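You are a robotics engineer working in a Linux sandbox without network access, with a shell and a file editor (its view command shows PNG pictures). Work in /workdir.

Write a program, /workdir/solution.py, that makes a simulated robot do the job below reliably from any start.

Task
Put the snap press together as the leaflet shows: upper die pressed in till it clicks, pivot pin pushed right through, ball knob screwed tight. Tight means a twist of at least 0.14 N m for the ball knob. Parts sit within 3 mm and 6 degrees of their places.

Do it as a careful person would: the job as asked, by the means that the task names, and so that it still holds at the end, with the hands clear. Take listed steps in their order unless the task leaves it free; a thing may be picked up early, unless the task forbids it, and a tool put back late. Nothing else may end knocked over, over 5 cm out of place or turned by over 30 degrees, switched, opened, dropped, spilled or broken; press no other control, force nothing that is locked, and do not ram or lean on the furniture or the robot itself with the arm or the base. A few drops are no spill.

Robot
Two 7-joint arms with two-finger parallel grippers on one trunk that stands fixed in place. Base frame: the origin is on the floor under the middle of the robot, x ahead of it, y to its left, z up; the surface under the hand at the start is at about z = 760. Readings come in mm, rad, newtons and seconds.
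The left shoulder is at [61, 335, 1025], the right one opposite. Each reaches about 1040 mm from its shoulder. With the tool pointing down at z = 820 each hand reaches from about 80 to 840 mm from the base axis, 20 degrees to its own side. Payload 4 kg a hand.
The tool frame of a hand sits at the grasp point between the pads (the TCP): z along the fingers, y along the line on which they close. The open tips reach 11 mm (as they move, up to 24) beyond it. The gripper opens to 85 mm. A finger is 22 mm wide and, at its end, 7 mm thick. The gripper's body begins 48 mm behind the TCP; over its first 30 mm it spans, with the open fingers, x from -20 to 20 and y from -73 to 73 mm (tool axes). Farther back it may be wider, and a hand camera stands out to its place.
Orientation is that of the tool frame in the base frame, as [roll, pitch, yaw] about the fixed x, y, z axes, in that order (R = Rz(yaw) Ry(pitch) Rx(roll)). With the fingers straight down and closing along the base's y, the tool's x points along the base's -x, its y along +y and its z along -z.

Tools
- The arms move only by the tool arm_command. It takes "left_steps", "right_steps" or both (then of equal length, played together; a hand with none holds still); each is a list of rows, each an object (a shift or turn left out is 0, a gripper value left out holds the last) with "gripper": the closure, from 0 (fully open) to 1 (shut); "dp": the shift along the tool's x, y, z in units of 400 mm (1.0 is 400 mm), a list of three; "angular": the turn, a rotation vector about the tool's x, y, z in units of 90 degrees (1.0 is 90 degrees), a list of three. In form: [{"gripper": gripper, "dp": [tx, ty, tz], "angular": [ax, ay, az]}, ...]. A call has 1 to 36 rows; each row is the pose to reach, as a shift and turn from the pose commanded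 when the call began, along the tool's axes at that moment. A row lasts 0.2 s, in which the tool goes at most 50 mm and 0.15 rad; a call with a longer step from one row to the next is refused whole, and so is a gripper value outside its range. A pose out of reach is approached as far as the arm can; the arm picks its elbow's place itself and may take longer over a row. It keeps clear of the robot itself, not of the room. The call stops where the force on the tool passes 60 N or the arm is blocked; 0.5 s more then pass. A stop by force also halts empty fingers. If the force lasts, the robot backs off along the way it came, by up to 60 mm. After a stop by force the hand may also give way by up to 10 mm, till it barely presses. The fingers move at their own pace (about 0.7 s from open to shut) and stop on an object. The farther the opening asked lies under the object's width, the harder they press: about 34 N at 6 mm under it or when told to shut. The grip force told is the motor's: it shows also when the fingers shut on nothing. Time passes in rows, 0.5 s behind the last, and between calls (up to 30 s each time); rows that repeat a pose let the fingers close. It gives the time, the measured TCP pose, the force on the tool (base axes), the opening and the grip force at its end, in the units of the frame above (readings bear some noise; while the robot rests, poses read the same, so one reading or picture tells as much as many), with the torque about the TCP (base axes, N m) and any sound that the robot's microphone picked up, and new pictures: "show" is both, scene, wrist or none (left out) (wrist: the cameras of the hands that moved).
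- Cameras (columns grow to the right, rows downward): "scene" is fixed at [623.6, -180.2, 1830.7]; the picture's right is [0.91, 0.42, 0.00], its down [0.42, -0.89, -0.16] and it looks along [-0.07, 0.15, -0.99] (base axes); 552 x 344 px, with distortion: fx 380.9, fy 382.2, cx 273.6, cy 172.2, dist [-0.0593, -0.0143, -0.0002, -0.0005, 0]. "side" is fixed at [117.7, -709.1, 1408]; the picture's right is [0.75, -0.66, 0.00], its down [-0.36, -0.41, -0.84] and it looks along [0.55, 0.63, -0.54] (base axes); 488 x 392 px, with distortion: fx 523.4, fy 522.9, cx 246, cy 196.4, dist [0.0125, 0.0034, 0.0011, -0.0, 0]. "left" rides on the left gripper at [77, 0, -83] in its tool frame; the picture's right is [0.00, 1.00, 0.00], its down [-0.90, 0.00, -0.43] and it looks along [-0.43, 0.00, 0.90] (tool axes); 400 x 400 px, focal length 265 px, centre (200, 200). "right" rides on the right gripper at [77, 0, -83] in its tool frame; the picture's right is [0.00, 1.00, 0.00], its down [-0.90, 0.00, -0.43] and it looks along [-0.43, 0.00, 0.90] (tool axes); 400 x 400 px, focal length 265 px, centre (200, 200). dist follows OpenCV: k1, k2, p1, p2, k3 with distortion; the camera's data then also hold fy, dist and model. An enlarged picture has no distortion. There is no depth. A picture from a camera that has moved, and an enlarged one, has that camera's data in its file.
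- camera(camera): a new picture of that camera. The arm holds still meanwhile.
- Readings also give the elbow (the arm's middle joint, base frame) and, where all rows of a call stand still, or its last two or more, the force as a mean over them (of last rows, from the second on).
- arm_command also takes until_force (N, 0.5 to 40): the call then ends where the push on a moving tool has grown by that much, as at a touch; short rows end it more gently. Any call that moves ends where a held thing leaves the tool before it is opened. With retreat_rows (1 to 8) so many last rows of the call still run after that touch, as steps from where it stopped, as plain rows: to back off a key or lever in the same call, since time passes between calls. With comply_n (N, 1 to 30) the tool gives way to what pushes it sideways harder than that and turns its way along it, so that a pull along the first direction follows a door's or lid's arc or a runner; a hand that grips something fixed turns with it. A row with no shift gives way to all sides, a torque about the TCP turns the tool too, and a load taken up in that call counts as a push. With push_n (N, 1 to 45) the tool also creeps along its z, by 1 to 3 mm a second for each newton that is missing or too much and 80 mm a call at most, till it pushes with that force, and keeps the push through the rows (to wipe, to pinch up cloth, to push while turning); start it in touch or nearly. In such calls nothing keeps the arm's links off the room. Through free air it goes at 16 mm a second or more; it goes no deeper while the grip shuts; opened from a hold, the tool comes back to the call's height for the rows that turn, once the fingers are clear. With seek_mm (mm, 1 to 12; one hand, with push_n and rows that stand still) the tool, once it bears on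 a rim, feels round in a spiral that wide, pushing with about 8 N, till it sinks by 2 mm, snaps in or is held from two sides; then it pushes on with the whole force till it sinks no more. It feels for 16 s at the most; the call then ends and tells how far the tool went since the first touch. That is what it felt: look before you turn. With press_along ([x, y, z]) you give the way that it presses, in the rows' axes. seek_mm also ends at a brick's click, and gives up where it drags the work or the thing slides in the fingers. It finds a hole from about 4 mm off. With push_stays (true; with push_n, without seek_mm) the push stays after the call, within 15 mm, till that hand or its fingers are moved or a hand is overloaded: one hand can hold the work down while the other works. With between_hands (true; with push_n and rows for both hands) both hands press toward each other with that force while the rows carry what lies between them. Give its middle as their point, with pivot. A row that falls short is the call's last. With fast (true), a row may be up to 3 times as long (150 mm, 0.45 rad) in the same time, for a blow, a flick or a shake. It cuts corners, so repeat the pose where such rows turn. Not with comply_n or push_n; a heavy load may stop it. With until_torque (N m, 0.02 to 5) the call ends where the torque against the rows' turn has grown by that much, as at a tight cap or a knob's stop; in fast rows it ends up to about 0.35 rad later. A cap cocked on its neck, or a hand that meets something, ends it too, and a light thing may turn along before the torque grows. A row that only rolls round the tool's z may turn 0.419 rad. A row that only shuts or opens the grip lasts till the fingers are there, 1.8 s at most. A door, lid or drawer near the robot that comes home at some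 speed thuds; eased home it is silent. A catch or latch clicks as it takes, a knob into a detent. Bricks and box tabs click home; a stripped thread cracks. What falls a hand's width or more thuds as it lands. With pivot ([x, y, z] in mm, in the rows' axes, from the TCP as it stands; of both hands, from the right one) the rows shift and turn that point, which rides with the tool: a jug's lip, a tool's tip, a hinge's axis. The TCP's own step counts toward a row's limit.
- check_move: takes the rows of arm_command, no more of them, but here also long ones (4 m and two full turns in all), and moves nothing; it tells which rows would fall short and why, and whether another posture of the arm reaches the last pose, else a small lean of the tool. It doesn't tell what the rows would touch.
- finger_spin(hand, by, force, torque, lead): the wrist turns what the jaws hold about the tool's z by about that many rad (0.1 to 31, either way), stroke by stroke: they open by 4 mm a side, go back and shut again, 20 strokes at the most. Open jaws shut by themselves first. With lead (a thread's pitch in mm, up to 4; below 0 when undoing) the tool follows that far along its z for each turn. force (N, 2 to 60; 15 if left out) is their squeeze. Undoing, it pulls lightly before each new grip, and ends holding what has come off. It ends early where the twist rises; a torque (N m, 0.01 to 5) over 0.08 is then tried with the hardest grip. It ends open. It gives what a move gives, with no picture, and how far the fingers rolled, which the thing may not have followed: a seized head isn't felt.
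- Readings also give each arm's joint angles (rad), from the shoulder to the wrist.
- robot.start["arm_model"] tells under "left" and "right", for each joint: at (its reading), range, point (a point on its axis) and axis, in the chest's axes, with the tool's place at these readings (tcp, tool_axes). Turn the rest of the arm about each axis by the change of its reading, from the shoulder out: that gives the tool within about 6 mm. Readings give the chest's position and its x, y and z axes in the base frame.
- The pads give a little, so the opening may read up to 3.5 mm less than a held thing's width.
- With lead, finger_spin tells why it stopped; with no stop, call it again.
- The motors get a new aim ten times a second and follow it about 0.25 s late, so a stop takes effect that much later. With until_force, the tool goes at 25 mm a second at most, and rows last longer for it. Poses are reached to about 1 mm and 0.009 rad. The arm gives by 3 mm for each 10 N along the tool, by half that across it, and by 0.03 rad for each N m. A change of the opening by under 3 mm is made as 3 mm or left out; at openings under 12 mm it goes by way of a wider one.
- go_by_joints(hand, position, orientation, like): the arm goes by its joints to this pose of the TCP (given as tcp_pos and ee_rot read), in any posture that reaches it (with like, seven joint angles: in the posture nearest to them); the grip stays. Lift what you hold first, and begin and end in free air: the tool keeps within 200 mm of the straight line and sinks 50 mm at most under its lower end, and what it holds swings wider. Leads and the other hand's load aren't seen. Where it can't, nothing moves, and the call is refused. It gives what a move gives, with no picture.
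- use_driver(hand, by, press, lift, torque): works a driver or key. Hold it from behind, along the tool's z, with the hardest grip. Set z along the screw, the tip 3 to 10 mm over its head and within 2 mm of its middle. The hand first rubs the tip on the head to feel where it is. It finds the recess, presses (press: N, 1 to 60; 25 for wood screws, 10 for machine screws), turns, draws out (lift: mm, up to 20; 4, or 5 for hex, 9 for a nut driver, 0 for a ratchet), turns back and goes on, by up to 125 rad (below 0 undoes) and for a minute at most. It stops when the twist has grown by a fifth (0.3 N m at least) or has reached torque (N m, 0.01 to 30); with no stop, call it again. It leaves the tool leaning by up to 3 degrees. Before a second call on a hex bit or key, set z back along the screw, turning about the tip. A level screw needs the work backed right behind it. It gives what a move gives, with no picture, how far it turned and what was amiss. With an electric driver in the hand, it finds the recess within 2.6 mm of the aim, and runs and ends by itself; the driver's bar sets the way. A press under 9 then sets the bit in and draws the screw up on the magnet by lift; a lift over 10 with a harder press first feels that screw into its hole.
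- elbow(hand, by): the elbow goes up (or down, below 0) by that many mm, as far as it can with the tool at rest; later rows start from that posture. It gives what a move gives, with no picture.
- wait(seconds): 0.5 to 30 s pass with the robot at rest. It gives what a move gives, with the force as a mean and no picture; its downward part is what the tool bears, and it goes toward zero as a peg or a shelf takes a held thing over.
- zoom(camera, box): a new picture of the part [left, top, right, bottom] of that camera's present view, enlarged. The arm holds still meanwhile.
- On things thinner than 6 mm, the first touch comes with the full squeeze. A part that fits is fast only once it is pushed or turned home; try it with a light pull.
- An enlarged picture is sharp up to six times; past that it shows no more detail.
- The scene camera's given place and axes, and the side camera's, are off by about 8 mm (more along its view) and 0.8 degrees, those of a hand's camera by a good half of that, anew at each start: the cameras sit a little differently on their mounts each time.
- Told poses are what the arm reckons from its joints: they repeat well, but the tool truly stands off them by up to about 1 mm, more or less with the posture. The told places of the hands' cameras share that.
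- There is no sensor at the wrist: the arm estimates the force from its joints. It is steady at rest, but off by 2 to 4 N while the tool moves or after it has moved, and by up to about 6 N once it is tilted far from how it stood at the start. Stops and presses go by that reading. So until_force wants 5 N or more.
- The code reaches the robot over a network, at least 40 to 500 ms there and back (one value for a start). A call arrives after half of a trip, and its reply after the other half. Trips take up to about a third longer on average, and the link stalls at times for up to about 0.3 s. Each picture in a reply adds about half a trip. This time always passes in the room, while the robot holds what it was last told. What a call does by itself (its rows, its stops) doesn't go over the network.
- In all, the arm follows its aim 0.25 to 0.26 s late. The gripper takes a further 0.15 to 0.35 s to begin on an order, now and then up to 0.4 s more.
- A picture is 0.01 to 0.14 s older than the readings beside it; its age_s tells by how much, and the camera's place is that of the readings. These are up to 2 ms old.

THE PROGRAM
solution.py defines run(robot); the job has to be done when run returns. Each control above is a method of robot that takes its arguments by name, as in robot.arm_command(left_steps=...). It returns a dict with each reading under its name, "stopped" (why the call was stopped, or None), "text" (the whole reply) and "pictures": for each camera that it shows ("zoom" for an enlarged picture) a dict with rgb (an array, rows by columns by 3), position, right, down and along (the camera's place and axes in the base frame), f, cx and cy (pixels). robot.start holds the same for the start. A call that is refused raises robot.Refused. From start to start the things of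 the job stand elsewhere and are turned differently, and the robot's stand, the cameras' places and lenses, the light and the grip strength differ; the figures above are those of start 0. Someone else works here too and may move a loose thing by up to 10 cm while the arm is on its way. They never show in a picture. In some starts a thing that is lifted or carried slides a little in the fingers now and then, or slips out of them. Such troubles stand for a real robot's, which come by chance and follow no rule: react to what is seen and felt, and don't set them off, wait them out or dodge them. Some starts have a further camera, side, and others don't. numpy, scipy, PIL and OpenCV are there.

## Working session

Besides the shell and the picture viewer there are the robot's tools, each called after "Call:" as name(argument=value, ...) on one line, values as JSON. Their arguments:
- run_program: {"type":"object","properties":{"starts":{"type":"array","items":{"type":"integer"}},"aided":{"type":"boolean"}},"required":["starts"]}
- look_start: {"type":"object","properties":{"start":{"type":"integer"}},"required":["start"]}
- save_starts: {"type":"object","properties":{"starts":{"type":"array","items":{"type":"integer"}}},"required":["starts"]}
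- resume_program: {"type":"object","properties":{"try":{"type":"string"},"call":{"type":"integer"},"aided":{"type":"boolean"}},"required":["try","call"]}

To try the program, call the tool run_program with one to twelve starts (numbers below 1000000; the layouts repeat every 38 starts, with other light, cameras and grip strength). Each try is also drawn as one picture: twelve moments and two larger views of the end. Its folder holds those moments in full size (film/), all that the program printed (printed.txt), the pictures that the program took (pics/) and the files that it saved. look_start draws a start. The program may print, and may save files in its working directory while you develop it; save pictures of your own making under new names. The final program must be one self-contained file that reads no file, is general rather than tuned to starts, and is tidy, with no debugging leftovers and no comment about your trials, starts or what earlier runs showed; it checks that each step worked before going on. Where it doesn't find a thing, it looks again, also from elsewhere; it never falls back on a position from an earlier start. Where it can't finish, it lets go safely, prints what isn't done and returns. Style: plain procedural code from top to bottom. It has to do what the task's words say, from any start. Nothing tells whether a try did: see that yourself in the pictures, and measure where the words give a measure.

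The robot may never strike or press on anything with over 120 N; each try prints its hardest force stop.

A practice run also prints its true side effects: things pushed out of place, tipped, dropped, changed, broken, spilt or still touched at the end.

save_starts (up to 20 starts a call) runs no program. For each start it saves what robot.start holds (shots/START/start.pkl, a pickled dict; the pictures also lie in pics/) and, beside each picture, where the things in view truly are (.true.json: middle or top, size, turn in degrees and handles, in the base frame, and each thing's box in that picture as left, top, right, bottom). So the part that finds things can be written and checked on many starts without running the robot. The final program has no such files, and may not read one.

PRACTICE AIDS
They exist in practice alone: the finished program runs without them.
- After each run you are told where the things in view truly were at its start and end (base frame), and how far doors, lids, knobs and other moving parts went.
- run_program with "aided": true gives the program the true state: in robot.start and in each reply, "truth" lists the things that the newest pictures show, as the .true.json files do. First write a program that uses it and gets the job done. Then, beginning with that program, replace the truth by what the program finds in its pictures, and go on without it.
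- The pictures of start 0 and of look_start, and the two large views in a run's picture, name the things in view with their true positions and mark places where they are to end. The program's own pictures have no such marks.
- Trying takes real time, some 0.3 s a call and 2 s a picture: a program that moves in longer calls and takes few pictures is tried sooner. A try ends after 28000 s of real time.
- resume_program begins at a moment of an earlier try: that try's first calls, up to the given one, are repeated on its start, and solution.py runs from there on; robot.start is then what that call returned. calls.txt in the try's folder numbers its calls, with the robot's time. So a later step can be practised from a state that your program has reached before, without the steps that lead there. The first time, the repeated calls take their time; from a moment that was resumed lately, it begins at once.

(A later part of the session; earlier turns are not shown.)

```bash
cd /workdir/dev; cat p3b_see.py
```

```text
# ---------------------------------------------------------------- finding things by colour

def laid(name, tilt, lift=0.0):
    """The thing tilted so, with its middle over the origin and its lowest point at lift."""
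    points = placed(tilt, np.vstack([piece["points"] for piece in SHAPES[name]["solids"]]))
    low, high = points.min(0), points.max(0)
    return shift(*-(low + high)[:2] / 2, TABLE + lift - low[2]) @ tilt


LEVEL, FLAT = np.eye(4), turn("y", 90)
# For each thing: its colour, and the ways it can rest as (tilt, height, headings to try, how unusual that is).
LOOKS = {
    "leaflet": ("print", [(LEVEL, 0, 60, 0)]),
    "frame": ("green", [(LEVEL, 1.6, 48, 0)]),
    "knob": ("red", [(LEVEL, 26, 1, 0), (LEVEL, 0, 1, 0.05)]),
    "lower die": ("brass", [(LEVEL, 10.5, 1, 0), (LEVEL, 0, 1, 0.02), (DOWN, 0, 1, 0.1), (FLAT, 0, 12, 0.1)]),
    "lever": ("steel", [(LEVEL, 6, 90, 0), (turn("x", 90), 0, 90, 0), (turn("x", -90), 0, 90, 0)]),
    "ram": ("steel", [(turn("z", angle), 6, 1, 0) for angle in (0, 22.5, 45, 67.5)] + [(DOWN, 0, 1, 0.2), (turn("y", 84), 0, 36, 0.1)]),
    "spring": ("dark", [(LEVEL, 0, 1, 0), (FLAT, 0, 12, 0.1)]),
    "pin": ("grey", [(FLAT, 8.7, 36, 0), (turn("y", 82), 0, 36, 0.05), (DOWN, 0, 1, 0.3)]),
    "upper die": ("grey", [(LEVEL, 0, 1, 0), (FLAT, 0, 12, 0.1)]),
}


def ramp(value, low, high):
    return np.clip((value - low) / (high - low), 0, 1)


def colours(view):
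    """How far each pixel has each colour, judged against the table's wood."""
    if "colours" not in view:
        logs = np.log(cv2.GaussianBlur(view["rgb"].astype(np.float32), (0, 0), 0.8) + 4)
        tones = np.dstack([logs[..., 0] - logs[..., 1], logs[..., 1] - logs[..., 2], logs[..., 1]])
        sample, wood = tones[::4, ::4].reshape(-1, 3), np.array([0.22, 0.22, 4.9])
        for _ in range(4):
            like = norm((sample - wood) / (0.12, 0.14, 0.8), axis=1) < 1
            wood = np.median(sample[like], axis=0) if like.mean() > 0.03 else wood
        a, b, light = cv2.split(tones - wood.astype(np.float32))
        green = np.minimum(ramp(b - a, 0.1, 0.25), ramp(-a, 0.06, 0.14))
        steel = np.minimum(ramp(-a - b, 0.18, 0.34), 1 - green)
        dark = ramp(-light, 0.35, 0.8) * ramp(-a - b, -0.25, 0) * (1 - green)
        near_green = ramp(cv2.blur(green, (len(green) // 6,) * 2), 0, 0.02)
        view["colours"] = {
            "green": green, "steel": steel * ramp(light, -0.9, -0.45), "dark": dark, "grey": np.maximum(steel, dark), "red": ramp(a, 0.35, 0.6),
            "brass": ramp(b - a, 0.3, 0.55) * ramp(light, -1.3, -0.8) * ramp(a, -0.3, -0.22),
            "print": np.maximum(steel, green) * near_green,
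            "wood": ramp(light, -0.75, -0.45) * ramp(a + b, -0.34, -0.2) * ramp(-abs(a), -0.25, -0.15)}
    return view["colours"]


def draw(size, outlines):
    mask = np.zeros(size, np.uint8)
    for spots in outlines:
        cv2.fillConvexPoly(mask, cv2.convexHull((spots.clip(-9999, 9999) * 16).astype(np.int32)), 1, shift=4)
    return mask


def grown(mask, by):
    return cv2.distanceTransform(1 - mask, cv2.DIST_L2, 3) <= by


def plan_view(view, picture, middle, reach, z, step):
    """A picture laid out on the level plane at z: rows run along y, columns along x."""
    count = 2 * int(reach / step) + 1
    offsets = (np.arange(count) - count // 2) * step
    spots = pixels(view, np.dstack(np.broadcast_arrays(middle[0] + offsets, middle[1] + offsets[:, None], z)))
    return cv2.remap(picture.astype(np.float32), spots.astype(np.float32), None, cv2.INTER_LINEAR, borderValue=0.4)


def stencil(name, pose, eye, z, step, size):
    """Where the thing would show its colour from the eye, and a band all round it, on the plane at z."""
    def shadow(points):
        return ((eye + (points - eye) * ((z - eye[2]) / (points[:, 2:] - eye[2])))[:, :2]) / step + size // 2

    solids = [placed(pose, piece["points"]) for piece in SHAPES[name]["solids"]]
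    whole = draw((size, size), [shadow(points) for points in solids])
    core = whole
    if LOOKS[name][0] == "steel":
        core = draw((size, size), [shadow(points[points[:, 2] > points[:, 2].mean() + 0.1]) for points in solids])
    return core / core.sum(), (band := grown(whole, 9 / step) & ~grown(whole, 2 / step)) / band.sum()


def table_top(view):
    """Where a wide view shows the table, but for large things of paper or cloth on it."""
    light = cv2.GaussianBlur(np.log(view["rgb"][..., 1] + np.float32(4)), (0, 0), 1.5)
    even = (np.hypot(*np.gradient(light)) < 0.025) & (colours(view)["wood"] > 0.5)
    labels = cv2.connectedComponents(cv2.erode(even.astype(np.uint8), np.ones((3, 3))))[1]
    largest = 1 + np.bincount(labels.ravel(), np.exp(4 * light.ravel()), 2)[1:].argmax()
    pixel = (eye_of(view)[2, 3] - TABLE) / view["f"]
    large = grown((~grown((colours(view)["grey"] < 0.5).astype(np.uint8), 28 / pixel)).astype(np.uint8), 45 / pixel)
    return grown(draw(light.shape, [np.argwhere(labels == largest)[:, ::-1].reshape(-1, 2)]), 12 / pixel) & ~large


def uncovered(view, others):
    """Where the view shows none of these things, given as (name, pose)."""
    return ~grown(draw(view["rgb"].shape[:2], [pixels(view, placed(pose, piece["points"])) for name, pose in others
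                                               for piece in SHAPES[name]["solids"] if name in LOOKS]), 4)


def candidates(name, view, middle, reach, free):
    """The likeliest (score, pose) for each way that the thing may rest within reach of middle."""
    colour, rests = LOOKS[name]
    own, against = colours(view)[colour] * free, colours(view)[colour] * np.where(free, 1, 0.4)
    eye = eye_of(view)[:3, 3] - (*middle[:2], 0)
    found = []
    for tilt, lift, headings, unusual in rests:
        rest = laid(name, tilt, lift)
        points = placed(rest, np.vstack([piece["points"] for piece in SHAPES[name]["solids"]]))
        z = np.quantile(points[:, 2], 1 if colour == "steel" else 0.5)
        radius = norm(points[:, :2], axis=1).max() + np.ptp(points[:, 2]) * norm(eye[:2]) / (eye[2] - points[:, 2].max()) + 12
        step = max(1, (reach + radius) / 300, np.ptp(points, axis=0).min() / 30)
        plans = [plan_view(view, picture, middle, reach + radius, z, step) for picture in (own, against)]
        best = []
        for angle in np.arange(headings) * 360 / headings:
            pose = turn("z", angle) @ rest
            core, band = stencil(name, pose, eye, z, step, 2 * int(radius / step) + 1)
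            scores = (cv2.matchTemplate(plans[0], core.astype(np.float32), cv2.TM_CCORR)
                      - cv2.matchTemplate(plans[1], band.astype(np.float32), cv2.TM_CCORR))
            _, score, _, spot = cv2.minMaxLoc(scores)
            best.append((score - unusual, shift(*(middle[:2] + (np.array(spot) - len(scores) // 2) * step)) @ pose))
        first = int(np.argmax([score for score, _ in best]))
        opposite = [best[(first + headings // 2 + k) % headings] for k in (-1, 0, 1)]
        found += [best[first], max(opposite, key=lambda entry: entry[0])][:headings]
    return sorted(found, key=lambda entry: -entry[0])


# ---------------------------------------------------------------- fitting shapes to edges

def twist(change):
    pose = spin(np.radians(change[3:]))
    pose[:3, 3] = change[:3]
    return pose


def middle_of(name, pose):
    points = corners(name, np.eye(4))
    return placed(pose, [(points.min(0) + points.max(0)) / 2])[0]


def outline(name, poses, view, spacing=5):
    """Points on those edges of the thing that this view should show, and the edges' directions there."""
    pose, eye = poses[name], eye_of(view)[:3, 3]
    loops = []
    for piece in SHAPES[name]["solids"]:
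        points = placed(pose, piece["points"])
        loops.append((points[cv2.convexHull(pixels(view, points).astype(np.float32), returnPoints=False)[:, 0]], piece))
    for line, facing in SHAPES[name]["lines"]:
        points = placed(pose, line)
        if unit(eye - points[0]) @ pose[:3, :3] @ facing > 0.15:
            loops.append((points, None))
    points, ways = [], []
    for loop, own in loops:
        sides = np.roll(loop, -1, 0) - loop
        lengths = norm(pixels(view, loop + sides) - pixels(view, loop), axis=1).clip(1e-6, 2000)
        at = np.interp(np.arange(spacing / 2, lengths.sum(), spacing), np.r_[0, lengths.cumsum()], np.arange(len(loop) + 1))
        side = at.astype(int)
        spots = loop[side] + (at % 1)[:, None] * sides[side]
        seen = (abs(pixels(view, spots) / view["rgb"].shape[1::-1] - 0.5) < 0.485).all(1)
        for piece in SHAPES[name]["solids"]:
            if own is not None and piece is not own:
                seen[seen] = (placed(inv(pose), spots[seen]) @ piece["normals"].T - piece["reach"]).max(1) > 0.3
        seen[seen] = ~hidden(eye, spots[seen], poses, 1.5, own)
        points.append(spots[seen])
        ways.append(unit(sides[side][seen]))
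    points, ways = np.vstack(points), np.vstack(ways)
    balls = view["robot"][norm(view["robot"][:, :3] - eye, axis=1) > view["robot"][:, 3] + 12]
    seen = ball_shade(eye, points, balls).min(1) > 1
    return points[seen], ways[seen]


def across(view, points, ways):
    """The edges' places in the picture, their normals there, and the size of a pixel at them."""
    spots = pixels(view, points)
    normals = unit((pixels(view, points + 0.1 * ways) - spots)[:, ::-1] * (1, -1))
    return spots, normals, placed(inv(eye_of(view)), points)[:, 2] / view["f"]


def edge_maps(view):
    """The picture's tones, its grain, and for eight directions the distance to the next edge and the next strong one."""
    if "edges" not in view:
        tones = cv2.GaussianBlur(np.sqrt(view["rgb"].astype(np.float32) * 255), (0, 0), 0.8)
        dx, dy = (cv2.Sobel(tones, cv2.CV_32F, *order) for order in ((1, 0), (0, 1)))
        angle = np.arctan2(2 * (dx * dy).sum(2), (dx * dx - dy * dy).sum(2)) / 2
        size = np.sqrt((dx * dx + dy * dy).sum(2))
        grain = max(float(np.median(size)), 4.0)
        edges = cv2.Canny(*((size * f(angle)).astype(np.int16) for f in (np.cos, np.sin)), 2.2 * grain, 3.5 * grain, L2gradient=True) > 0
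        gaps = [[cv2.distanceTransform(1 - (kept & (np.cos(2 * angle - k * np.pi / 4) > 0.68)).astype(np.uint8), cv2.DIST_L2, 3)
                 for k in range(8)] for kept in (edges, edges & (size > 7 * grain))]
        view["edges"] = tones, grain / 8, np.array(gaps)
    return view["edges"]


def edge_gaps(view, spots, normals):
    gaps = edge_maps(view)[2]
    kinds = np.round(np.arctan2(normals[:, 1], normals[:, 0]) * 8 / np.pi).astype(int) % 8
    spots = np.clip(spots + 0.5, 0, np.array(gaps.shape[:1:-1]) - 1).astype(int)
    return gaps[:, kinds, spots[..., 1], spots[..., 0]]


def nearest_edges(view, spots, normals, reach):
    """How far along its normal the edge next to each spot lies, and how clear that edge is."""
    tones, grain, _ = edge_maps(view)
    steps = np.arange(-reach - 1, reach + 1.01, 0.5)
    rays = spots[:, None] + steps[:, None] * normals[:, None]
    profile = sum(cv2.remap(tones, (rays + side * normals[:, None, ::-1] * (1, -1)).astype(np.float32), None,
                            cv2.INTER_CUBIC, borderMode=cv2.BORDER_REPLICATE) for side in (-1.5, 0, 1.5)) / 3
    slope = norm(profile[:, 2:] - profile[:, :-2], axis=2)
    before, at, after = slope[:, :-2], slope[:, 1:-1], slope[:, 2:]
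    peaks = at * (at >= before) * (at >= after)
    best = np.arange(len(spots)), (peaks * np.exp(-(steps[2:-2] / reach) ** 2)).argmax(1)
    fine = (before - after)[best] / (2 * (before - 2 * at + after)[best] - 1e-9)
    return steps[2:-2][best[1]] + 0.5 * fine.clip(-1, 1), ramp(peaks[best], 1.2 * grain, 4 * grain)


def support(name, poses, view):
    """The share of the thing's outline that the view bears out, and the length of that outline in mm."""
    points, ways = outline(name, poses, view)
    if len(points) < 8:
        return 0.0, 0.0
    spots, normals, sizes = across(view, points, ways)
    return float(np.mean(edge_gaps(view, spots, normals)[0] < 1 + 0.4 / sizes)), 5 * sizes.sum()


def snap(name, poses, views, axes, spread):
    """The pose, within about the spread along and about the axes, whose outline best meets the edges."""
    seen = []
    for view in views:
        points, ways = outline(name, poses, view, 8)
        if len(points):
            spots, normals, sizes = across(view, points, ways)
            rates = [pixels(view, placed(axes @ twist(change) @ inv(axes), points)) - spots for change in np.eye(6)]
            seen.append((view, spots, normals, sizes, np.reshape(rates, (6, -1))))
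    if not seen:
        return poses[name]
    tries = np.r_[np.zeros((1, 6)), chance.normal(0, 1, (1500, 6))]
    for blur, scatter in ((2.0, 0.45), (1.4, 0.25), (1.0, 0.12), (0.7, 0.06), (0.5, 0)):
        meets = [np.exp(-0.5 * (edge_gaps(view, spots + (tries * spread @ rates).reshape(len(tries), -1, 2), normals)
                                / np.maximum(blur / sizes, 1)) ** 2).mean(0) for view, spots, normals, sizes, rates in seen]
        best = tries[np.argsort(0.004 * (tries ** 2).sum(1) - np.hstack(meets).mean(1))[:30]]
        tries = np.r_[best, np.repeat(best, 20, 0) + chance.normal(0, scatter, (600, 6))]
    return axes @ twist(best[0] * spread) @ inv(axes) @ poses[name]


def fit(views, poses, free, reaches=(2.5, 1.5, 0.8, 0.6), calibrate=False):
    """Refine the poses of the free things (name -> axes, spread, expected pose), and the views' cameras."""
    poses = dict(poses)
    cameras = sorted({view["camera"] for view in views}) if calibrate else []
    spreads = np.concatenate([spread for _, spread, _ in free.values()] + [NUDGE] * len(views)
                             + [MOUNTING * (2 if camera == "scene" else 1) for camera in cameras])

    def amount(pose):
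        return np.r_[pose[:3, 3], np.degrees(rotation_of(pose))]

    def rates(axes, points, normals):
        local = normals @ axes[:3, :3]
        return np.c_[local, np.radians(np.cross(placed(inv(axes), points), local))]

    for reach in reaches:
        rows, errors, weights = [np.zeros((0, len(spreads)))], [[]], [[]]
        for (k, (name, (axes, _, _))), (v, view) in itertools.product(enumerate(free.items()), enumerate(views)):
            points, ways = outline(name, poses, view)
            if len(points) > 3:
                spots, normals, sizes = across(view, points, ways)
                offsets, clear = nearest_edges(view, spots, normals, max(2, round(reach / np.median(sizes))))
                eye = eye_of(view)
                normals = np.c_[normals, -(normals * (spots + 0.5 - view["centre"])).sum(1) / view["f"]] @ eye[:3, :3].T
                row = np.zeros((len(points), len(spreads) // 6, 6))
                row[:, k] = rates(axes, points, normals)
                row[:, len(free) + v] = -rates(eye, points, normals)
                if calibrate:
                    row[:, len(free) + len(views) + cameras.index(view["camera"])] = row[:, len(free) + v]
                rows.append(row.reshape(len(points), -1))
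                errors.append(offsets * sizes)
                weights.append(clear / (0.3 + sizes) ** 2)
        rows, errors, weights = np.vstack(rows), np.concatenate(errors), np.concatenate(weights)
        present = np.concatenate([amount(inv(axes) @ poses[name] @ inv(expected) @ axes) for name, (axes, _, expected) in free.items()]
                                 + [amount(view["nudge"]) for view in views] + [amount(eyes[camera]) for camera in cameras])
        change = np.zeros(len(spreads))
        for _ in range(8):
            weighted = rows.T * (weights / (1 + ((errors - rows @ change) / (0.3 * reach)) ** 2))
            change = np.linalg.solve(weighted @ rows + np.diag(spreads ** -2.0), weighted @ errors - present / spreads ** 2)
        moves = iter([twist(part) for part in change.reshape(-1, 6)])
        for name, (axes, _, _) in free.items():
            poses[name] = axes @ next(moves) @ inv(axes) @ poses[name]
        for view in views:
            view["nudge"] = view["nudge"] @ next(moves)
        for camera in cameras:
            eyes[camera] = eyes[camera] @ next(moves)
    return poses


NUDGE = np.array([0.6, 0.6, 0.6, 0.1, 0.1, 0.1])
MOUNTING = np.array([5, 5, 7, 0.5, 0.5, 0.5])
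STANDING = np.array([6, 6, 0.5, 0.1, 0.1, 6])
LYING = np.array([4, 4, 5, 3, 3, 8])


def refined(name, pose, views, known, spread):
    """The thing's pose from a rough one."""
    axes = shift(*middle_of(name, pose))
    poses = {**known, name: pose}
    for part in (1, 0.4):
        poses[name] = snap(name, poses, views, axes, spread * part)
    return fit(views, poses, {name: (axes, spread, pose)})[name]


def recognise(name, views, middle, reach, known):
    """The thing's pose within reach of middle and how well the newest view bears it out, or None."""
    best, most = None, 0
    known = {other: pose for other, pose in known.items() if other != name}
    found = candidates(name, views[-1], middle, reach, uncovered(views[-1], known.items()))
    for score, rough in found:
        if score > max(0.15, found[0][0] - 0.3):
            spread = STANDING if rough[2, 2] > 0.999 and name != "lever" else LYING
            copies = [dict(view) for view in views]
            pose = refined(name, rough, copies, known, spread)
            shares, lengths = np.array([support(name, {**known, name: pose}, view) for view in copies]).T
            merit = ((shares - 0.4) * lengths).sum() * (score + 0.5)
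            if merit > most:
                best, most = (pose, shares[-1]), merit
    return best


def find_holders(view):
    """Add the rack and the cradle, which are told by the parts that rest in them."""
    if "pin" in things and things["pin"][2, 3] > TABLE + 13:
        things["cradle"] = shift(*things["pin"][:2, 3], TABLE) @ turn("z", heading(things["pin"] @ FLAT)) @ shift(x=21)
    racks = [shift(*things[name][:2, 3], TABLE) @ turn("z", angle) @ shift(x=45)
             for name, height in (("ram", 6), ("knob", 26)) if name in things and abs(things[name][2, 3] - TABLE - height) < 3
             for angle in range(0, 360, 6)]
    if racks:
        def merit(rack):
            holes = placed(rack, grid((-45, 0, 45), 0, 0))[:, :2]
            parts = [things[name][:2, 3] for name in ("ram", "knob", "lower die") if name in things]
            return ramp(cdist(holes, parts).min(1), 15, 0).sum() + support("rack", {**things, "rack": rack}, view)[0]
        things["rack"] = refined("rack", max(racks, key=merit), [dict(view)], things, STANDING / 2)


def calibrate(views):
    """Correct the cameras' mountings, and the frame's pose, from views of the frame."""
    return fit(views, things, {"frame": (things["frame"], STANDING * (5, 5, 0.3, 0.3, 0.3, 1), things["frame"])},
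               (1.5, 1, 1, 0.8, 0.6), calibrate=True)["frame"]


def sight_frame(view):
    """Find the frame in a view whose camera may be far off, and nudge the camera so that it shows there."""
    found = recognise("frame", [view], middle_of("frame", things["frame"]), 45, {})
    if found is None or found[1] < 0.45:
        return False
    view["nudge"] = inv(eye_of(view)) @ things["frame"] @ inv(found[0]) @ eye_of(view)
    return True
```

```bash
cd /workdir/dev; cat p3c_find.py p4_plan.py
```

```text
# ---------------------------------------------------------------- finding and measuring the parts

FIRM = np.array([1.5, 1.5, 0.3, 0.1, 0.1, 0.4])
GRIPPED = np.array([3, 0.8, 3, 2, 7, 2])
SEATED = np.array([2, 2, 2, 1.5, 1.5, 1.5])


def spot(name, view, ruled_out=()):
    """The thing's likeliest pose in a wide view, or None."""
    if "top" not in view:
        view["top"] = table_top(view)
    free = uncovered(view, [*scene([name]).items(), *((name, pose) for pose in ruled_out)]) & (view["top"] | (name == "leaflet"))
    rough = candidates(name, view, np.array([650, 0]), 450, free)[0][1]
    found = recognise(name, [view], middle_of(name, rough), 60 if name in ("leaflet", "frame") else 15, scene())
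    return found and found[0]


def survey(view, names):
    """Place these things, and their holders, by the scene camera's view."""
    for name in names:
        things.pop(name, None)
    for name in names:
        if (pose := spot(name, view)) is not None:
            things[name] = pose
    find_holders(view)


def loose_parts():
    return [name for name in LOOKS if name in SEATS and name not in fitted and name not in [part[0] for part in held.values()]]


def look(points, margin, views=(), distances=(220, 290), slopes=(40, 55, 70, 85), hands=HANDS):
    """A view of the points from another side than the given views, by a hand that can get there, or None."""
    for hand in sorted(hands, key=lambda hand: norm(arms[hand]["shoulder"] - points.mean(0))):
        if len(hands) > 1:
            park(OTHER[hand])
        if go_and_look(hand, points, distances, slopes, views):
            return shoot(hand, points, margin)
    return None


def sweep():
    """Views of the whole work area by the hands' cameras."""
    for y, x in itertools.product((0, -300, 300), (440, 720)):
        if view := look(grid((x - 20, x + 20), (y - 20, y + 20), TABLE), 190, (), (430, 500), (62, 75, 88)):
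            yield view


def get_bearings():
    """Find the frame and all round it, and use the frame to correct the cameras' told places."""
    for hand in HANDS:
        park(hand)
    whole = overview()
    survey(whole, list(LOOKS))
    if "frame" not in things or support("frame", things, whole)[0] < 0.45:
        things.pop("frame", None)
        for view in sweep():
            if (pose := spot("frame", view)) is not None and support("frame", {"frame": pose}, view)[0] > 0.45:
                things["frame"] = pose
                break
        else:
            raise Setback("the frame was not found")
    sights = [whole] if sight_frame(whole) else []
    for hand in HANDS:
        tried, good = [], []
        while len(good) < 3 and len(tried) < 6:
            tried.append(look(corners("frame", things["frame"])[::5], 5, list(filter(None, tried)), (300, 380), (35, 50, 65, 80), [hand]))
            if tried[-1] and sight_frame(tried[-1]):
                good.append(tried[-1])
        sights += good
        park(hand)
    things["frame"] = calibrate(sights)
    survey(whole, ["leaflet"] + loose_parts())
    link["places"] = np.array([middle_of(name, things[name]) for name in things if name != "leaflet"])


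def examine(name, pose):
    """Look for the part near this pose from two sides; if it is there, note its pose and those of its neighbours."""
    views = []
    for margin, reach in ((55, 45), (45, 12)):
        views += filter(None, [look(corners(name, pose), margin, views)])
        found = views and recognise(name, views, middle_of(name, pose), reach, scene())
        if not found or found[1] < 0.42:
            return False
        pose = found[0]
    things[name] = pose
    for other in loose_parts():
        if other in things and other not in (name, "lever") and norm(things[other][:2, 3] - pose[:2, 3]) < 60:
            things[other] = refined(other, things[other], views, scene([other]), STANDING / 3)
    return True


def locate(name):
    """Find the part: where it was last seen, else by the scene camera, else by the hands' cameras."""
    if name in things and examine(name, things[name]):
        return
    for hand in HANDS:
        park(hand)
    whole, ruled_out = overview(), []
    survey(whole, loose_parts())
    things.pop(name, None)
    for view in itertools.chain([whole] * 3, sweep()):
        if (pose := spot(name, view, ruled_out)) is not None:
            if examine(name, pose):
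                return
            ruled_out.append(pose)
    raise Setback(f"the {name} was not found")


def borne_out(name, poses, views):
    """The share of the thing's outline that the views bear out together."""
    shares, lengths = np.array([support(name, poses, view) for view in views]).T
    return shares @ lengths / (lengths.sum() + 5)


def measure(name, expected, axes, spread, views):
    """The pose of a part near the press, found together with the frame's, or None if it isn't about there."""
    poses = {**scene(), name: expected}
    free = {"frame": (things["frame"], FIRM, things["frame"])}
    if name == "knob" and "lever" in fitted:
        free["lever"] = poses["lever"], FIRM * (0.3, 0.3, 1, 3, 3, 4), poses["lever"]
    poses = fit(views, poses, free, (2.5, 1.5))
    if borne_out("frame", poses, views) < 0.5:
        poses["frame"] = snap("frame", poses, views, things["frame"], STANDING * 0.6)
    for part in (1, 0.4):
        poses[name] = snap(name, poses, views, axes, spread * part)
    poses = fit(views, poses, {**free, name: (axes, spread, expected)}, (1.5, 1, 0.7, 0.5))
    if borne_out(name, poses, views) < 0.42:
        return None
    things["frame"] = poses["frame"]
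    if "lever" in free:
        fitted["lever"] = inv(poses["frame"]) @ poses["lever"]
    return poses[name]


def measure_held(hand, views):
    """Correct the held part's pose in the hand by these views; gives whether they show it."""
    name, carried, width = held[hand]
    for wider in (1, 3):
        pose = measure(name, tool(hand) @ carried, tool(hand) @ shift(z=tip(width) - 7), GRIPPED * wider, views)
        if pose is not None:
            held[hand] = name, inv(tool(hand)) @ pose, width
            return True
    return False


def as_told(view, pose):
    """A pose found with this view, as the arm that took the view reckons it."""
    return view["told"] @ eyes[view["camera"]] @ inv(eye_of(view)) @ pose


# ---------------------------------------------------------------- grips and plans

SPARE = 8.5                # how much wider than a part the jaws are opened
BACK = shift(z=-55)        # from a grip to where the hand comes from and goes to
HANDOVER = 6.0             # cost of passing a part to the other hand


def slanted(slope, low, width):
    """The tool pose that has the z axis between its pads, with their lowest corner at low."""
    rise = 11 * np.cos(np.radians(slope)) + 6.5 * np.sin(np.radians(slope))
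    return shift(z=low + rise) @ turn("y", 90 + slope) @ turn("z", 180) @ shift(z=6.5 - tip(width))


def grips(width, zone, slopes, low, base=LEVEL, sides=(0,), cost=0.0):
    """Ways to hold a part where it has this width. Two hands can hold different zones at once."""
    return [{"pose": base @ turn("z", side) @ slanted(slope, low, width) @ turn("z", flip), "width": width, "zone": zone,
             "cost": cost + 0.2 * rank} for rank, slope in enumerate(slopes) for side in sides for flip in (0, 180)]


GRIPS = {
    "lower die": grips(23.8, "body", (28, 36, 20, 44, 0, 60, 90), 16.5) + grips(9.4, "shank", (0,), -10, cost=1),
    "spring": grips(31.2, "top", (90, 70, 50, 30), 13) + grips(31.2, "top", (0,), 5, cost=1),
    "ram": grips(33, "head", (75, 90, 60, 45), 80.5, sides=range(0, 90, 15)) + grips(33, "head", (0,), 80.5, sides=range(0, 90, 15), cost=1)
    + grips(15.8, "shank", (0, 30), 32, cost=1),
    "upper die": grips(22, "body", (8, 15, 0), -9) + grips(8, "stem", (90, 80), 17),
    "lever": [grip for x, cost in ((-95, 0), (-55, 1)) for grip in
              grips(11.6, x, (90, 70, 50), -4, shift(x=x), (0, 180), cost)
              + [grip for roll in (90, -90) for grip in grips(21.5, x, (90, 70), -3.5, shift(x=x) @ turn("x", roll), (0, 180), 1)]],
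    "pin": grips(17.9, "head", (0, 30, 60, 90), 1.5) + grips(7.7, "shaft", (0,), -40, cost=1),
    "knob": [grip for slope in (90, 75, 60, 45, 30) for grip in grips(35.6, slope, (slope,), 8.5, cost=(90 - slope) / 90)],
}
TURNS = {name: np.array([turn("z", angle) for angle in range(0, 360, {"lever": 360, "ram": 90, "lower die": 4}.get(name, 15))]) for name in SEATS}

# For each part, in the frame's axes: the way it goes in, and how far before its seat it is held to be
# measured, meets the rim, and ends.
WAYS = {"lower die": ((0, 0, -1), 20, 14.5, 0), "spring": ((0, 0, -1), 10, 4, 0), "ram": ((0, 0, -1), 86, 48, 0),
        "upper die": ((0, 0, 1), 15, 9.5, 1.5), "lever": ((0, 0, -1), 31, 25.5, 0), "pin": ((0, 1, 0), 44, 38, 0),
        "knob": ((0, 0, -1), 18, 12, 7)}
LIFTS = {"lower die": 19, "ram": 25, "knob": 18}


def before_seat(name, distance):
    """The part's pose so far before its seat."""
    seat = fitted["lever"] @ inv(SEATS["lever"]) @ SEATS[name] if name == "knob" and "lever" in fitted else SEATS[name]
    return things["frame"] @ shift(*-np.multiply(WAYS[name][0], distance)) @ seat


def jaw_states(name, grip):
    """The tool's balls with open jaws, with shut ones, and with the part between them."""
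    shut = hand_balls(grip["width"])
    return hand_balls(grip["width"] + SPARE), shut, np.r_[shut, part_balls(name, inv(grip["pose"]))]


def easiest(hand, grip, steps, obstacles):
    """Of the paths in steps, given as (poses, balls), the easiest one's cost, poses and first posture."""
    paths = np.stack([poses for poses, _ in steps], 1)
    cost, angles = rate_paths(hand, paths, [balls for _, balls in steps], obstacles, 0.5, robot_balls(hand, arms[OTHER[hand]]["parked"]))
    return cost.min() + grip["cost"], paths[cost.argmin()], angles[cost.argmin()]


def plan_pick(hand, name, grip):
    """In along the fingers to the grip (the third pose), up out of its holder, and on upward or backward."""
    wide, shut, loaded = jaw_states(name, grip)
    at = np.tile(things[name] @ TURNS[name] @ grip["pose"], (2, 1, 1))
    lifted, upward = raised(at, LIFTS.get(name, 12)), (np.arange(len(at)) < len(at) / 2)[:, None, None]
    steps = [(at @ BACK, wide), (at @ shift(z=-25), wide), (at, np.r_[wide, shut]), (lifted, shut)]
    steps += [(np.where(upward, raised(lifted, way), lifted @ shift(z=-way)), loaded) for way in (20, 40, 60)]
    return easiest(hand, grip, steps, scene([name]))


def plan_seat(hand, name, grip):
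    """In along the fingers to where the part is measured (the third pose), on to its seat, and back along the fingers."""
    wide, shut, loaded = jaw_states(name, grip)
    _, wait, rim, end = WAYS[name]
    ready, entering, seated = (before_seat(name, distance) @ TURNS[name] @ grip["pose"] for distance in (wait, (rim + end) / 2, end))
    steps = [(ready @ BACK, loaded), (ready @ shift(z=-25), shut), (ready, shut), (entering, shut),
             (seated, np.r_[wide, shut]), (seated @ BACK, wide)]
    return easiest(hand, grip, steps, scene([name]))


def plan_strokes(hand, grip):
    """In along the fingers to the knob on its stud (the second pose), and a quarter turn round with it."""
    wide = jaw_states("knob", grip)[0]
    arc = [before_seat("knob", 3) @ TURNS["knob"] @ turn("z", -angle) @ grip["pose"] for angle in (0, 30, 60, 90)]
    return easiest(hand, grip, [(poses, wide) for poses in (arc[0] @ BACK, *arc, arc[-1] @ BACK)], scene(["knob"]))


def onward_costs(name):
    """For each hand and grip, what it costs to get the part from there into the press."""
    costs = {hand: np.array([plan_seat(hand, name, grip)[0] for grip in GRIPS[name]]) for hand in HANDS}
    passing = np.array([[HANDOVER + a["cost"] if a["zone"] != b["zone"] else np.inf for b in GRIPS[name]] for a in GRIPS[name]])
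    for hand in HANDS * 2:
        costs[hand] = np.minimum(costs[hand], (passing + costs[OTHER[hand]]).min(1))
    return costs


def plan_fetch(name, onward):
    """The ways to pick the part up that lead on into the press, best first, as (cost, hand, grip, path, posture)."""
    plans = []
    for hand in HANDS:
        for grip, rest in zip(GRIPS[name], onward[hand]):
            if np.isfinite(rest):
                cost, path, angles = plan_pick(hand, name, grip)
                plans.append((cost + rest, hand, grip, path, angles))
    return sorted((plan for plan in plans if np.isfinite(plan[0])), key=lambda plan: plan[0])


def plan_takes(name, giving, width, onward):
    """Grips, as (cost, grip, pose), in which the other hand can take the part from this one."""
    def swept(pose, wide):
        return np.vstack([np.c_[placed(pose @ shift(z=-back), balls[:, :3]), balls[:, 3]]
                          for balls, back in ((hand_balls(wide), 0), (hand_balls(wide + SPARE), 0), (hand_balls(wide + SPARE), 20))])

    giver, takes = swept(giving, width), []
    for grip, cost in zip(GRIPS[name], onward):
        if np.isfinite(cost):
            poses, taker = TURNS[name] @ grip["pose"], swept(LEVEL, grip["width"])
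            gaps = ball_gap(placed(poses, taker[:, :3]), taker[:, 3], giver, 8)
            takes += [(cost + (8 - gap) / 4, grip, pose) for gap, pose in zip(gaps, poses) if gap > 0.8]
    return sorted(takes, key=lambda take: take[0])


def plan_meeting(hand, onward):
    """Where the hands can meet: the giver's pose and posture, and the taker's grip, pose in the part's axes and posture."""
    name, carried, width = held[hand]
    other, giving = OTHER[hand], inv(carried)
    takes = plan_takes(name, giving, width, onward[other])
    if not takes:
        return None
    count = 1500
    spots = chance.dirichlet(np.full(len(link["places"]), 0.4), count) @ link["places"]
    parts = np.array([shift(*spot[:2], TABLE + chance.uniform(110, 260)) @ spin(vector) @ shift(*-middle_of(name, LEVEL))
                      for spot, vector in zip(spots, Rotation.random(count, random_state=1).as_rotvec())])
    picks = (chance.random(count) ** 2 * len(takes)).astype(int)
    gives, grabs = parts @ giving, parts @ np.array([takes[k][2] for k in picks])
    good = np.flatnonzero(all_postures(hand, gives)[3] & all_postures(other, grabs)[3] & (gives[:, 2, 2] < 0.3) & (grabs[:, 2, 2] < 0.3))
    give_cost, give_angles = rate_paths(hand, np.stack([gives, gives @ BACK], 1)[good], [tool_balls(hand)] * 2, scene(), 25,
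                                        robot_balls(hand, arms[other]["parked"]))
    grab_paths = np.stack([grabs @ BACK, grabs], 1)[good]
    cost = give_cost + rate_paths(other, grab_paths, [hand_balls(40)] * 2, scene(), 25, robot_balls(other, arms[hand]["parked"]))[0]
    cost += [takes[k][0] for k in picks[good]] + (parts[good, 2, 3] - TABLE) / 150
    for k in np.argsort(cost)[:20]:
        angles, strain = best_postures(other, grab_paths[k:k + 1], scene(), robot_balls(other, give_angles[k]))
        if np.isfinite(cost[k] + strain[0]):
            return gives[good[k]], give_angles[k], *takes[picks[good[k]]][1:], angles[0]
    return None
```

```bash
cd /workdir/dev; cat p5_job.py dbg.py an.py; ls ../runs
```

```text
# ---------------------------------------------------------------- handling the parts

def go(hand, pose, angles):
    if not travel(hand, pose, angles):
        raise Setback(f"the {hand} arm found no way")


def close_on(hand, name, width):
    """Shut the jaws; they must come to rest at the part's width."""
    if abs(set_jaws(hand, 0) - width) > 3.5:
        set_jaws(hand, width + SPARE)
        settle(hand, tool(hand) @ BACK)
        raise Setback(f"the fingers missed the {name}")


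def reach_in(hand, name, goal):
    """Bring the open fingers along their own line round the part."""
    settle(hand, goal @ shift(z=-32), 0.5)
    if ease(hand, goal, 4, 10) > 2.5:
        settle(hand, tool(hand) @ BACK)
        raise Setback(f"the fingers met something on their way to the {name}")
    settle(hand, goal, 0.5)


def let_go(hand):
    name, _, width = held.pop(hand)
    set_jaws(hand, width + SPARE)
    settle(hand, tool(hand) @ BACK)


def fetch(name, onward):
    """Pick the part up in a grip that leads on into the press."""
    for _, hand, grip, path, angles in plan_fetch(name, onward)[:4]:
        park(OTHER[hand])
        set_jaws(hand, grip["width"] + SPARE)
        if travel(hand, path[0], angles):
            break
    else:
        raise Setback(f"no hand can take the {name} where it is")
    view = shoot(hand, corners(name, things[name]), 20)
    pose = refined(name, things[name], [view], scene([name]), FIRM * (1, 1, 1, 1, 1, 2))
    if support(name, {**scene(), name: pose}, view)[0] < 0.4:
        raise Setback(f"the {name} is no longer where it was")
    pose = as_told(view, pose)
    path = pose @ inv(things[name]) @ path
    reach_in(hand, name, path[2])
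    close_on(hand, name, grip["width"])
    del things[name]
    held[hand] = name, inv(path[2]) @ pose, grip["width"]
    glide(hand, path[3], 4)
    glide(hand, path[-1], 8)


def hand_over(hand, onward):
    """Pass the held part to the other hand."""
    other, name = OTHER[hand], held[hand][0]
    meeting = plan_meeting(hand, onward)
    if meeting is None:
        raise Setback(f"the hands can't bring the {name} to the press")
    give, give_angles, grip, take, take_angles = meeting
    go(hand, give, give_angles)
    set_jaws(other, grip["width"] + SPARE)
    go(other, tool(hand) @ held[hand][1] @ take @ BACK, take_angles)
    views = [shoot(camera, corners(name, tool(hand) @ held[hand][1]), 15) for camera in (hand, other)]
    if not measure_held(hand, views):
        raise Setback(f"the {name} doesn't show in the hand as it should")
    pose = as_told(views[1], tool(hand) @ held[hand][1])
    reach_in(other, name, pose @ take)
    close_on(other, name, grip["width"])
    held[other] = name, inv(take), grip["width"]
    let_go(hand)


def bring(name, onward):
    """Carry the held part, by way of the other hand if need be, to just before its seat; gives the hand that has it."""
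    for _ in range(4):
        hand = next(iter(held))
        park(OTHER[hand])
        cost, path, angles = plan_seat(hand, name, {"pose": inv(held[hand][1]), "width": held[hand][2], "cost": 0})
        if np.isfinite(cost):
            go(hand, path[0], angles)
            settle(hand, path[2])
            return hand
        hand_over(hand, onward)
    raise Setback(f"the hands can't bring the {name} to the press")


def line_up(hand, name):
    """Measure the held part against the press with both hands' cameras; gives whether that worked."""
    points = np.r_[corners(name, tool(hand) @ held[hand][1]), corners(name, before_seat(name, WAYS[name][2]))]
    views = [shoot(hand, points, 22)]
    for _ in range(2):
        views += filter(None, [look(points, 22, views, (190, 260), (12, 25, 40, 60), [OTHER[hand]])])
    park(OTHER[hand])
    return measure_held(hand, views)


def aim(hand, distance, offset=(0, 0, 0)):
    """The tool's pose that has the held part so far before its seat, and off by an offset in the frame's axes."""
    name, carried, _ = held[hand]
    seat = shift(*things["frame"][:3, :3] @ offset) @ before_seat(name, distance)
    angle = heading(inv(seat) @ tool(hand) @ carried)
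    if name in ("ram", "lever"):
        angle = 360 / len(TURNS[name]) * round(angle * len(TURNS[name]) / 360)
    return seat @ turn("z", angle) @ inv(carried)


def feel_in(hand, name, offset=(0, 0, 0)):
    """Ease the held part into its seat, trying round about if it meets the rim; gives whether it got there."""
    _, wait, rim, end = WAYS[name]
    settle(hand, aim(hand, wait, offset), 0.4)
    if ease(hand, aim(hand, rim + 2.5, offset), 3) > 2:
        return False
    for around in np.r_[np.zeros((1, 3)), circle(0.6 if name == "ram" else 1.2, 0, 6)] + offset:
        settle(hand, aim(hand, rim + 2.5, around), 0.25)
        if ease(hand, aim(hand, rim - 3.5, around), 1) < 1.8:
            return ease(hand, aim(hand, end - 0.7, around), 2) < 2.5
    return False


def seat_lever(hand, name):
    """Lower the lever into the fork clear of the back stop, then slide it back."""
    if not feel_in(hand, name, np.array([-3.5, 0, 0])):
        return False
    settle(hand, aim(hand, 0.4, (-3.5, 0, 0)), 0.4)
    settle(hand, aim(hand, 0.3), 0.25)
    return True


def push_pin(hand, name):
    """Push the pin through in stages; the frame would give way if it missed a hole, so look after each."""
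    settle(hand, aim(hand, WAYS[name][1]), 0.25)
    for distance in (40, 32, 22, 9, -0.5):
        if ease(hand, aim(hand, distance), 1.5) > 2:
            return False
        if distance < 40:
            view = shoot(hand, corners(name, before_seat(name, 0)), 30)
            if borne_out("frame", fit([view], {**scene(), name: tool(hand) @ held[hand][1]}, {}, (1.2, 0.8)), [view]) < 0.45:
                return False
    return True


def press(hand, way, newtons, **options):
    return follow(hand, [LEVEL] * 8, push_n=newtons, press_along=list(np.array(way, float) @ tool(hand)[:3, :3]), **options)


def snap_in(hand, name):
    """Hold the ram down with the other hand, and press the upper die up into it till it clicks."""
    other = OTHER[hand]
    tops = np.array([things["frame"] @ shift(z=FORK_FLOOR + 3) @ turn("z", side) @ shift(x=-corner) @ slanted(slope, 0, 0) @ turn("z", flip)
                     for slope in (90, 70, 50, 35) for side in range(0, 360, 15) for flip in (0, 180)
                     for corner in [(6.5 * np.cos(np.radians(slope)) - 11 * np.sin(np.radians(slope))) * (slope < 90)]])
    paths = np.stack([raised(tops, 40), tops], 1)
    cost, angles = rate_paths(other, paths, [hand_balls(0)] * 2, scene(), 1.5, robot_balls(other))
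    if np.isinf(cost.min()):
        return False
    set_jaws(other, 0)
    go(other, paths[cost.argmin(), 0], angles[cost.argmin()])
    settle(other, tops[cost.argmin()], 0.5)
    press(other, (0, 0, -1), 12, push_stays=True)
    link["heard"] = ""
    if feel_in(hand, name):
        for newtons in (8, 14, 20, 26, 32, 38, 43):
            if "snap" in link["heard"] or press(other, (0, 0, -1), min(newtons + 5, 45), push_stays=True)["stopped"]:
                break
            press(hand, UP, newtons)
        press(hand, UP, 2)
    settle(other, raised(tool(other), 45))
    return "snap" in link["heard"] and "pop" not in link["heard"]


def check(name, views=()):
    """Measure where a part sits in the press; gives how far, in mm, any corner of it is from its place."""
    views, expected = list(views), things["frame"] @ fitted[name]
    for _ in range(2 - len(views)):
        views += filter(None, [look(corners(name, expected), 25, views, (190, 260), (12, 25, 40, 60))])
    pose = measure(name, expected, shift(*middle_of(name, expected)), SEATED, views) if views else None
    if pose is None:
        things[name] = things["frame"] @ fitted.pop(name)
        raise Setback(f"the {name} isn't in its place")
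    fitted[name] = inv(things["frame"]) @ pose
    ends = corners(name, LEVEL) * ((1, 0, 0) if name == "lever" else UP)
    return norm(placed(pose, ends) - placed(before_seat(name, 0), ends), axis=1).max()


def put_in(name):
    """Find a part, bring it to the press and set it in."""
    if not held:
        locate(name)
    onward = onward_costs(name)
    if not held:
        fetch(name, onward)
    hand = bring(name, onward)
    step = {"upper die": snap_in, "lever": seat_lever, "pin": push_pin}.get(name, feel_in)
    for _ in range(3):
        if line_up(hand, name) and step(hand, name):
            break
        settle(hand, aim(hand, WAYS[name][1]))
    else:
        settle(hand, tool(hand) @ BACK)
        raise Setback(f"the {name} didn't go in")
    fitted[name] = inv(things["frame"]) @ before_seat(name, WAYS[name][3] * (name == "knob"))
    let_go(hand)
    return check(name, [shoot(hand, corners(name, things["frame"] @ fitted[name]), 25)])


def run(robot):
    wake(robot)
    get_bearings()
    for name in [name for name in SEATS if name not in fitted]:
        for _ in range(4):
            try:
                print(name, put_in(name))
                break
            except Setback as trouble:
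                print(trouble)
        else:
            return


# ---- development harness
import pickle, time, base64
np.set_printoptions(precision=2, suppress=True, linewidth=200)
NAMES = {"snap press frame": "frame", "lower die": "lower die", "return spring": "spring", "square ram": "ram", "press lever": "lever",
         "pivot pin": "pin", "upper die": "upper die", "ball knob": "knob", "die rack": "rack", "pin cradle": "cradle"}
TRUTH, T0, N, DEPTH, SHOT = {}, time.time(), [0], [0], [0]
def say(*a): print("[%d %ds]" % (N[0], time.time() - T0) + " " * DEPTH[0], *a, flush=True)
def wrap(name, after=None, before=None, nest=False):
    f = globals()[name]
    def g(*a, **k):
        memo = before(*a, **k) if before else None
        DEPTH[0] += nest
        try: r = f(*a, **k)
        finally: DEPTH[0] -= nest
        if after: after(r, memo, *a, **k)
        return r
    globals()[name] = g
def rel(P): 
    Q = inv(things["frame"]) @ P; return "%s r%s" % (Q[:3, 3], np.degrees(rotation_of(Q)).round(1))
def dev(name, P):
    Q = inv(before_seat(name, 0)) @ P; z = before_seat(name, 0)[:3, :3].T @ P[:3, 2]
    return "d%s tilt%s yaw %.1f" % (Q[:3, 3], np.degrees(z[:2]).round(1), heading(Q))
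def picture(tag, views, poses, names):
    ims = []
    for view in views:
        k = 600 / max(view["rgb"].shape[:2]); im = cv2.resize((255 * (view["rgb"] / 255.) ** 0.75).astype(np.uint8), None, fx=k, fy=k, interpolation=cv2.INTER_CUBIC)
        for name in names:
            if name not in poses: continue
            P, W = outline(name, poses, view)
            if len(P) == 0: continue
            s, nr, sz = across(view, P, W); ok = edge_gaps(view, s, nr)[0] < 1 + 0.4 / sz
            for p, o in zip((s + 0.5) * k - 0.5, ok): cv2.circle(im, (int(round(p[0])), int(round(p[1]))), 1, (0, 255, 255) if o else (255, 0, 255), -1)
        ims.append(cv2.copyMakeBorder(im, 0, 600 - im.shape[0], 0, 0, cv2.BORDER_CONSTANT))
    SHOT[0] += 1; f = "v%02d_%s" % (SHOT[0], tag.replace(" ", ""))
    cv2.imwrite(f + ".jpg", np.hstack(ims)[..., ::-1])
    pickle.dump(dict(views=[{k: v for k, v in w.items() if k not in ("edges", "colours", "top")} for w in views], poses=poses, eyes=dict(eyes), things=dict(things), fitted=dict(fitted),
                     tools={h: tool(h) for h in HANDS}, held=dict(held), truth=dict(TRUTH)), open(f + ".pkl", "wb"))
    return f
class Spy:
    def __init__(s, robot): s.r = robot; s.start = robot.start; s.Refused = robot.Refused
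    def __getattr__(s, control):
        def f(**k):
            try: r = getattr(s.r, control)(**k)
            except s.r.Refused as e:
                say("REFUSED", control, str(e)[:150]); raise
            N[0] += 1
            for th in r.get("truth") or []: TRUTH[NAMES.get(th["name"], th["name"])] = th
            if r["stopped"] and "as much as was asked" not in r["stopped"]: say("STOPPED", control, r["stopped"][:150])
            for l in r["text"].split("\n"):
                if l.startswith("heard") or "out of reach" in l: say("TEXT", l[:150])
            return r
        return f
def truth(name):
    t = TRUTH.get(name); return "" if not t else "truth %s y%s t%s" % (t["centre"], t["yaw"], t["tilt"])
def _state(name): pickle.dump(dict(things=things, fitted=fitted, held=held, eyes=eyes, arms=arms, places=link["places"], scene={k: v for k, v in link["pictures"]["scene"].items() if k != "rgb"}), open("state_%d.pkl" % N[0], "wb")); say("=====", name)
def _ease(r, m, hand, goal, step, limit=8):
    if link.get("verbose") or r > 1.5: say("ease", hand[0], "went %.1f short %.2f" % (m - r, r), "F", things["frame"][:3, :3].T @ force(hand))
def _measure(r, m, name, expected, axes, spread, views):
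    poses = {**scene(), name: expected if r is None else r}
    f = picture("m_" + name, views, poses, ["frame", name] + ["lever"] * (name == "knob"))
    say(f, "None" if r is None else "moved %s %s" % ((inv(axes) @ r @ inv(expected) @ axes)[:3, 3], np.degrees(rotation_of(inv(axes) @ r @ inv(expected) @ axes)).round(1)),
        "sup", np.array([support(name, poses, v)[0] for v in views]), np.array([support("frame", poses, v)[0] for v in views]), "frame moved", (inv(m) @ things["frame"])[:2, 3].round(1))
def _recognise(r, m, name, views, middle, reach, known):
    if views[-1]["camera"] != "scene" and name != "frame" and (len(views) > 1 or r is None or r[1] < 0.5):
        f = picture("r_" + name, views, {**known, **({name: r[0]} if r else {})}, [name])
        say(f, None if r is None else "%s z%s sup %.2f" % (middle_of(name, r[0]).round(1), r[0][:3, 2], r[1]), truth(name))
def _survey(r, m, view, names):
    say(picture("survey", [view], scene(), list(scene())), " ".join("%s%s" % (n[:3], middle_of(n, things[n]).round().astype(int)) if n in things else n + ":NONE" for n in names))
def _plan(r, m, name, onward):
    if r: c, h, g, p, q = r[0]; say("plan", h, g["zone"], "slope %d" % np.degrees(np.arcsin(-p[2][2, 2])), "cost %.1f" % c, len(r))
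wrap("put_in", before=_state, nest=True)
wrap("ease", _ease, lambda hand, goal, *a, **k: short_of(hand, goal))
wrap("measure", _measure, lambda *a: things["frame"])
wrap("recognise", _recognise)
wrap("survey", _survey)
wrap("plan_fetch", _plan)
wrap("calibrate", lambda r, m, views: say("calibrated", r[:3, 3], "%.1f" % heading(r), np.array([support("frame", {"frame": r}, v)[0] for v in views]), truth("frame")))
wrap("close_on", lambda r, m, hand, name, width: say("grip", hand, name, m, "->", opening(hand), force(hand)), lambda hand, *a: opening(hand))
wrap("check", lambda r, m, name, *a: say("check", name, "%.2f" % r, dev(name, things["frame"] @ fitted[name]), truth(name)))
wrap("press", lambda r, m, hand, way, n, **k: say("press", hand[0], n, "z %.1f" % tool(hand)[2, 3], [force(h)[2] for h in HANDS]))
wrap("travel", lambda r, m, hand, *a: r or say("travel failed", hand))
_run = run
def run(robot):
    robot = Spy(robot)
    if "STATE" in globals():
        S = pickle.loads(base64.b64decode(STATE)); N[0] = CALL
        def wake(robot):
            link.update(robot.start, robot=robot, heard="", places=S["places"], pictures={"scene": S["scene"]}); link["verbose"] = 1
            for k in ("things", "fitted", "held", "eyes", "arms"): globals()[k].update(S[k])
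            call("wait", seconds=0.5)
        globals().update(wake=wake, get_bearings=lambda: None)
    _run(robot)
import sys,glob,pickle,numpy as np
sys.path.insert(0,'/workdir/dev'); import off
g=off.build('p1_shapes.py','p2_arm.py','p3a_take.py','p3b_see.py','p3c_find.py','p4_plan.py'); globals().update({k:v for k,v in g.items() if not k.startswith('__')})
np.set_printoptions(precision=2,suppress=True,linewidth=200)
def ld(run,pat):
    return [(f.split('/')[-1][:-4],pickle.load(open(f,'rb'))) for f in sorted(glob.glob(f'/workdir/runs/{run}*/{pat}.pkl'))]
def amt(P): return np.r_[P[:3,3],np.degrees(rotation_of(P))]
def use(d):
    for k in ('eyes','things','fitted','held'): g[k].clear(); g[k].update(d[k])
002_start0
004_start0
005_start0
006_start0
007_start0
008_start0
009_start0
010_start0
011_start0
012_start0
013_start0
014_start0
015_start0
016_start0
017_start0
018_start0
019_start0
020_start0
021_start0
022_start39
022_start42
023_start39
023_start42
024_start38
024_start40
024_start41
024_start42
024_start43
024_start44
024_start45
024_start46
024_start47
024_start48
025_start38
```

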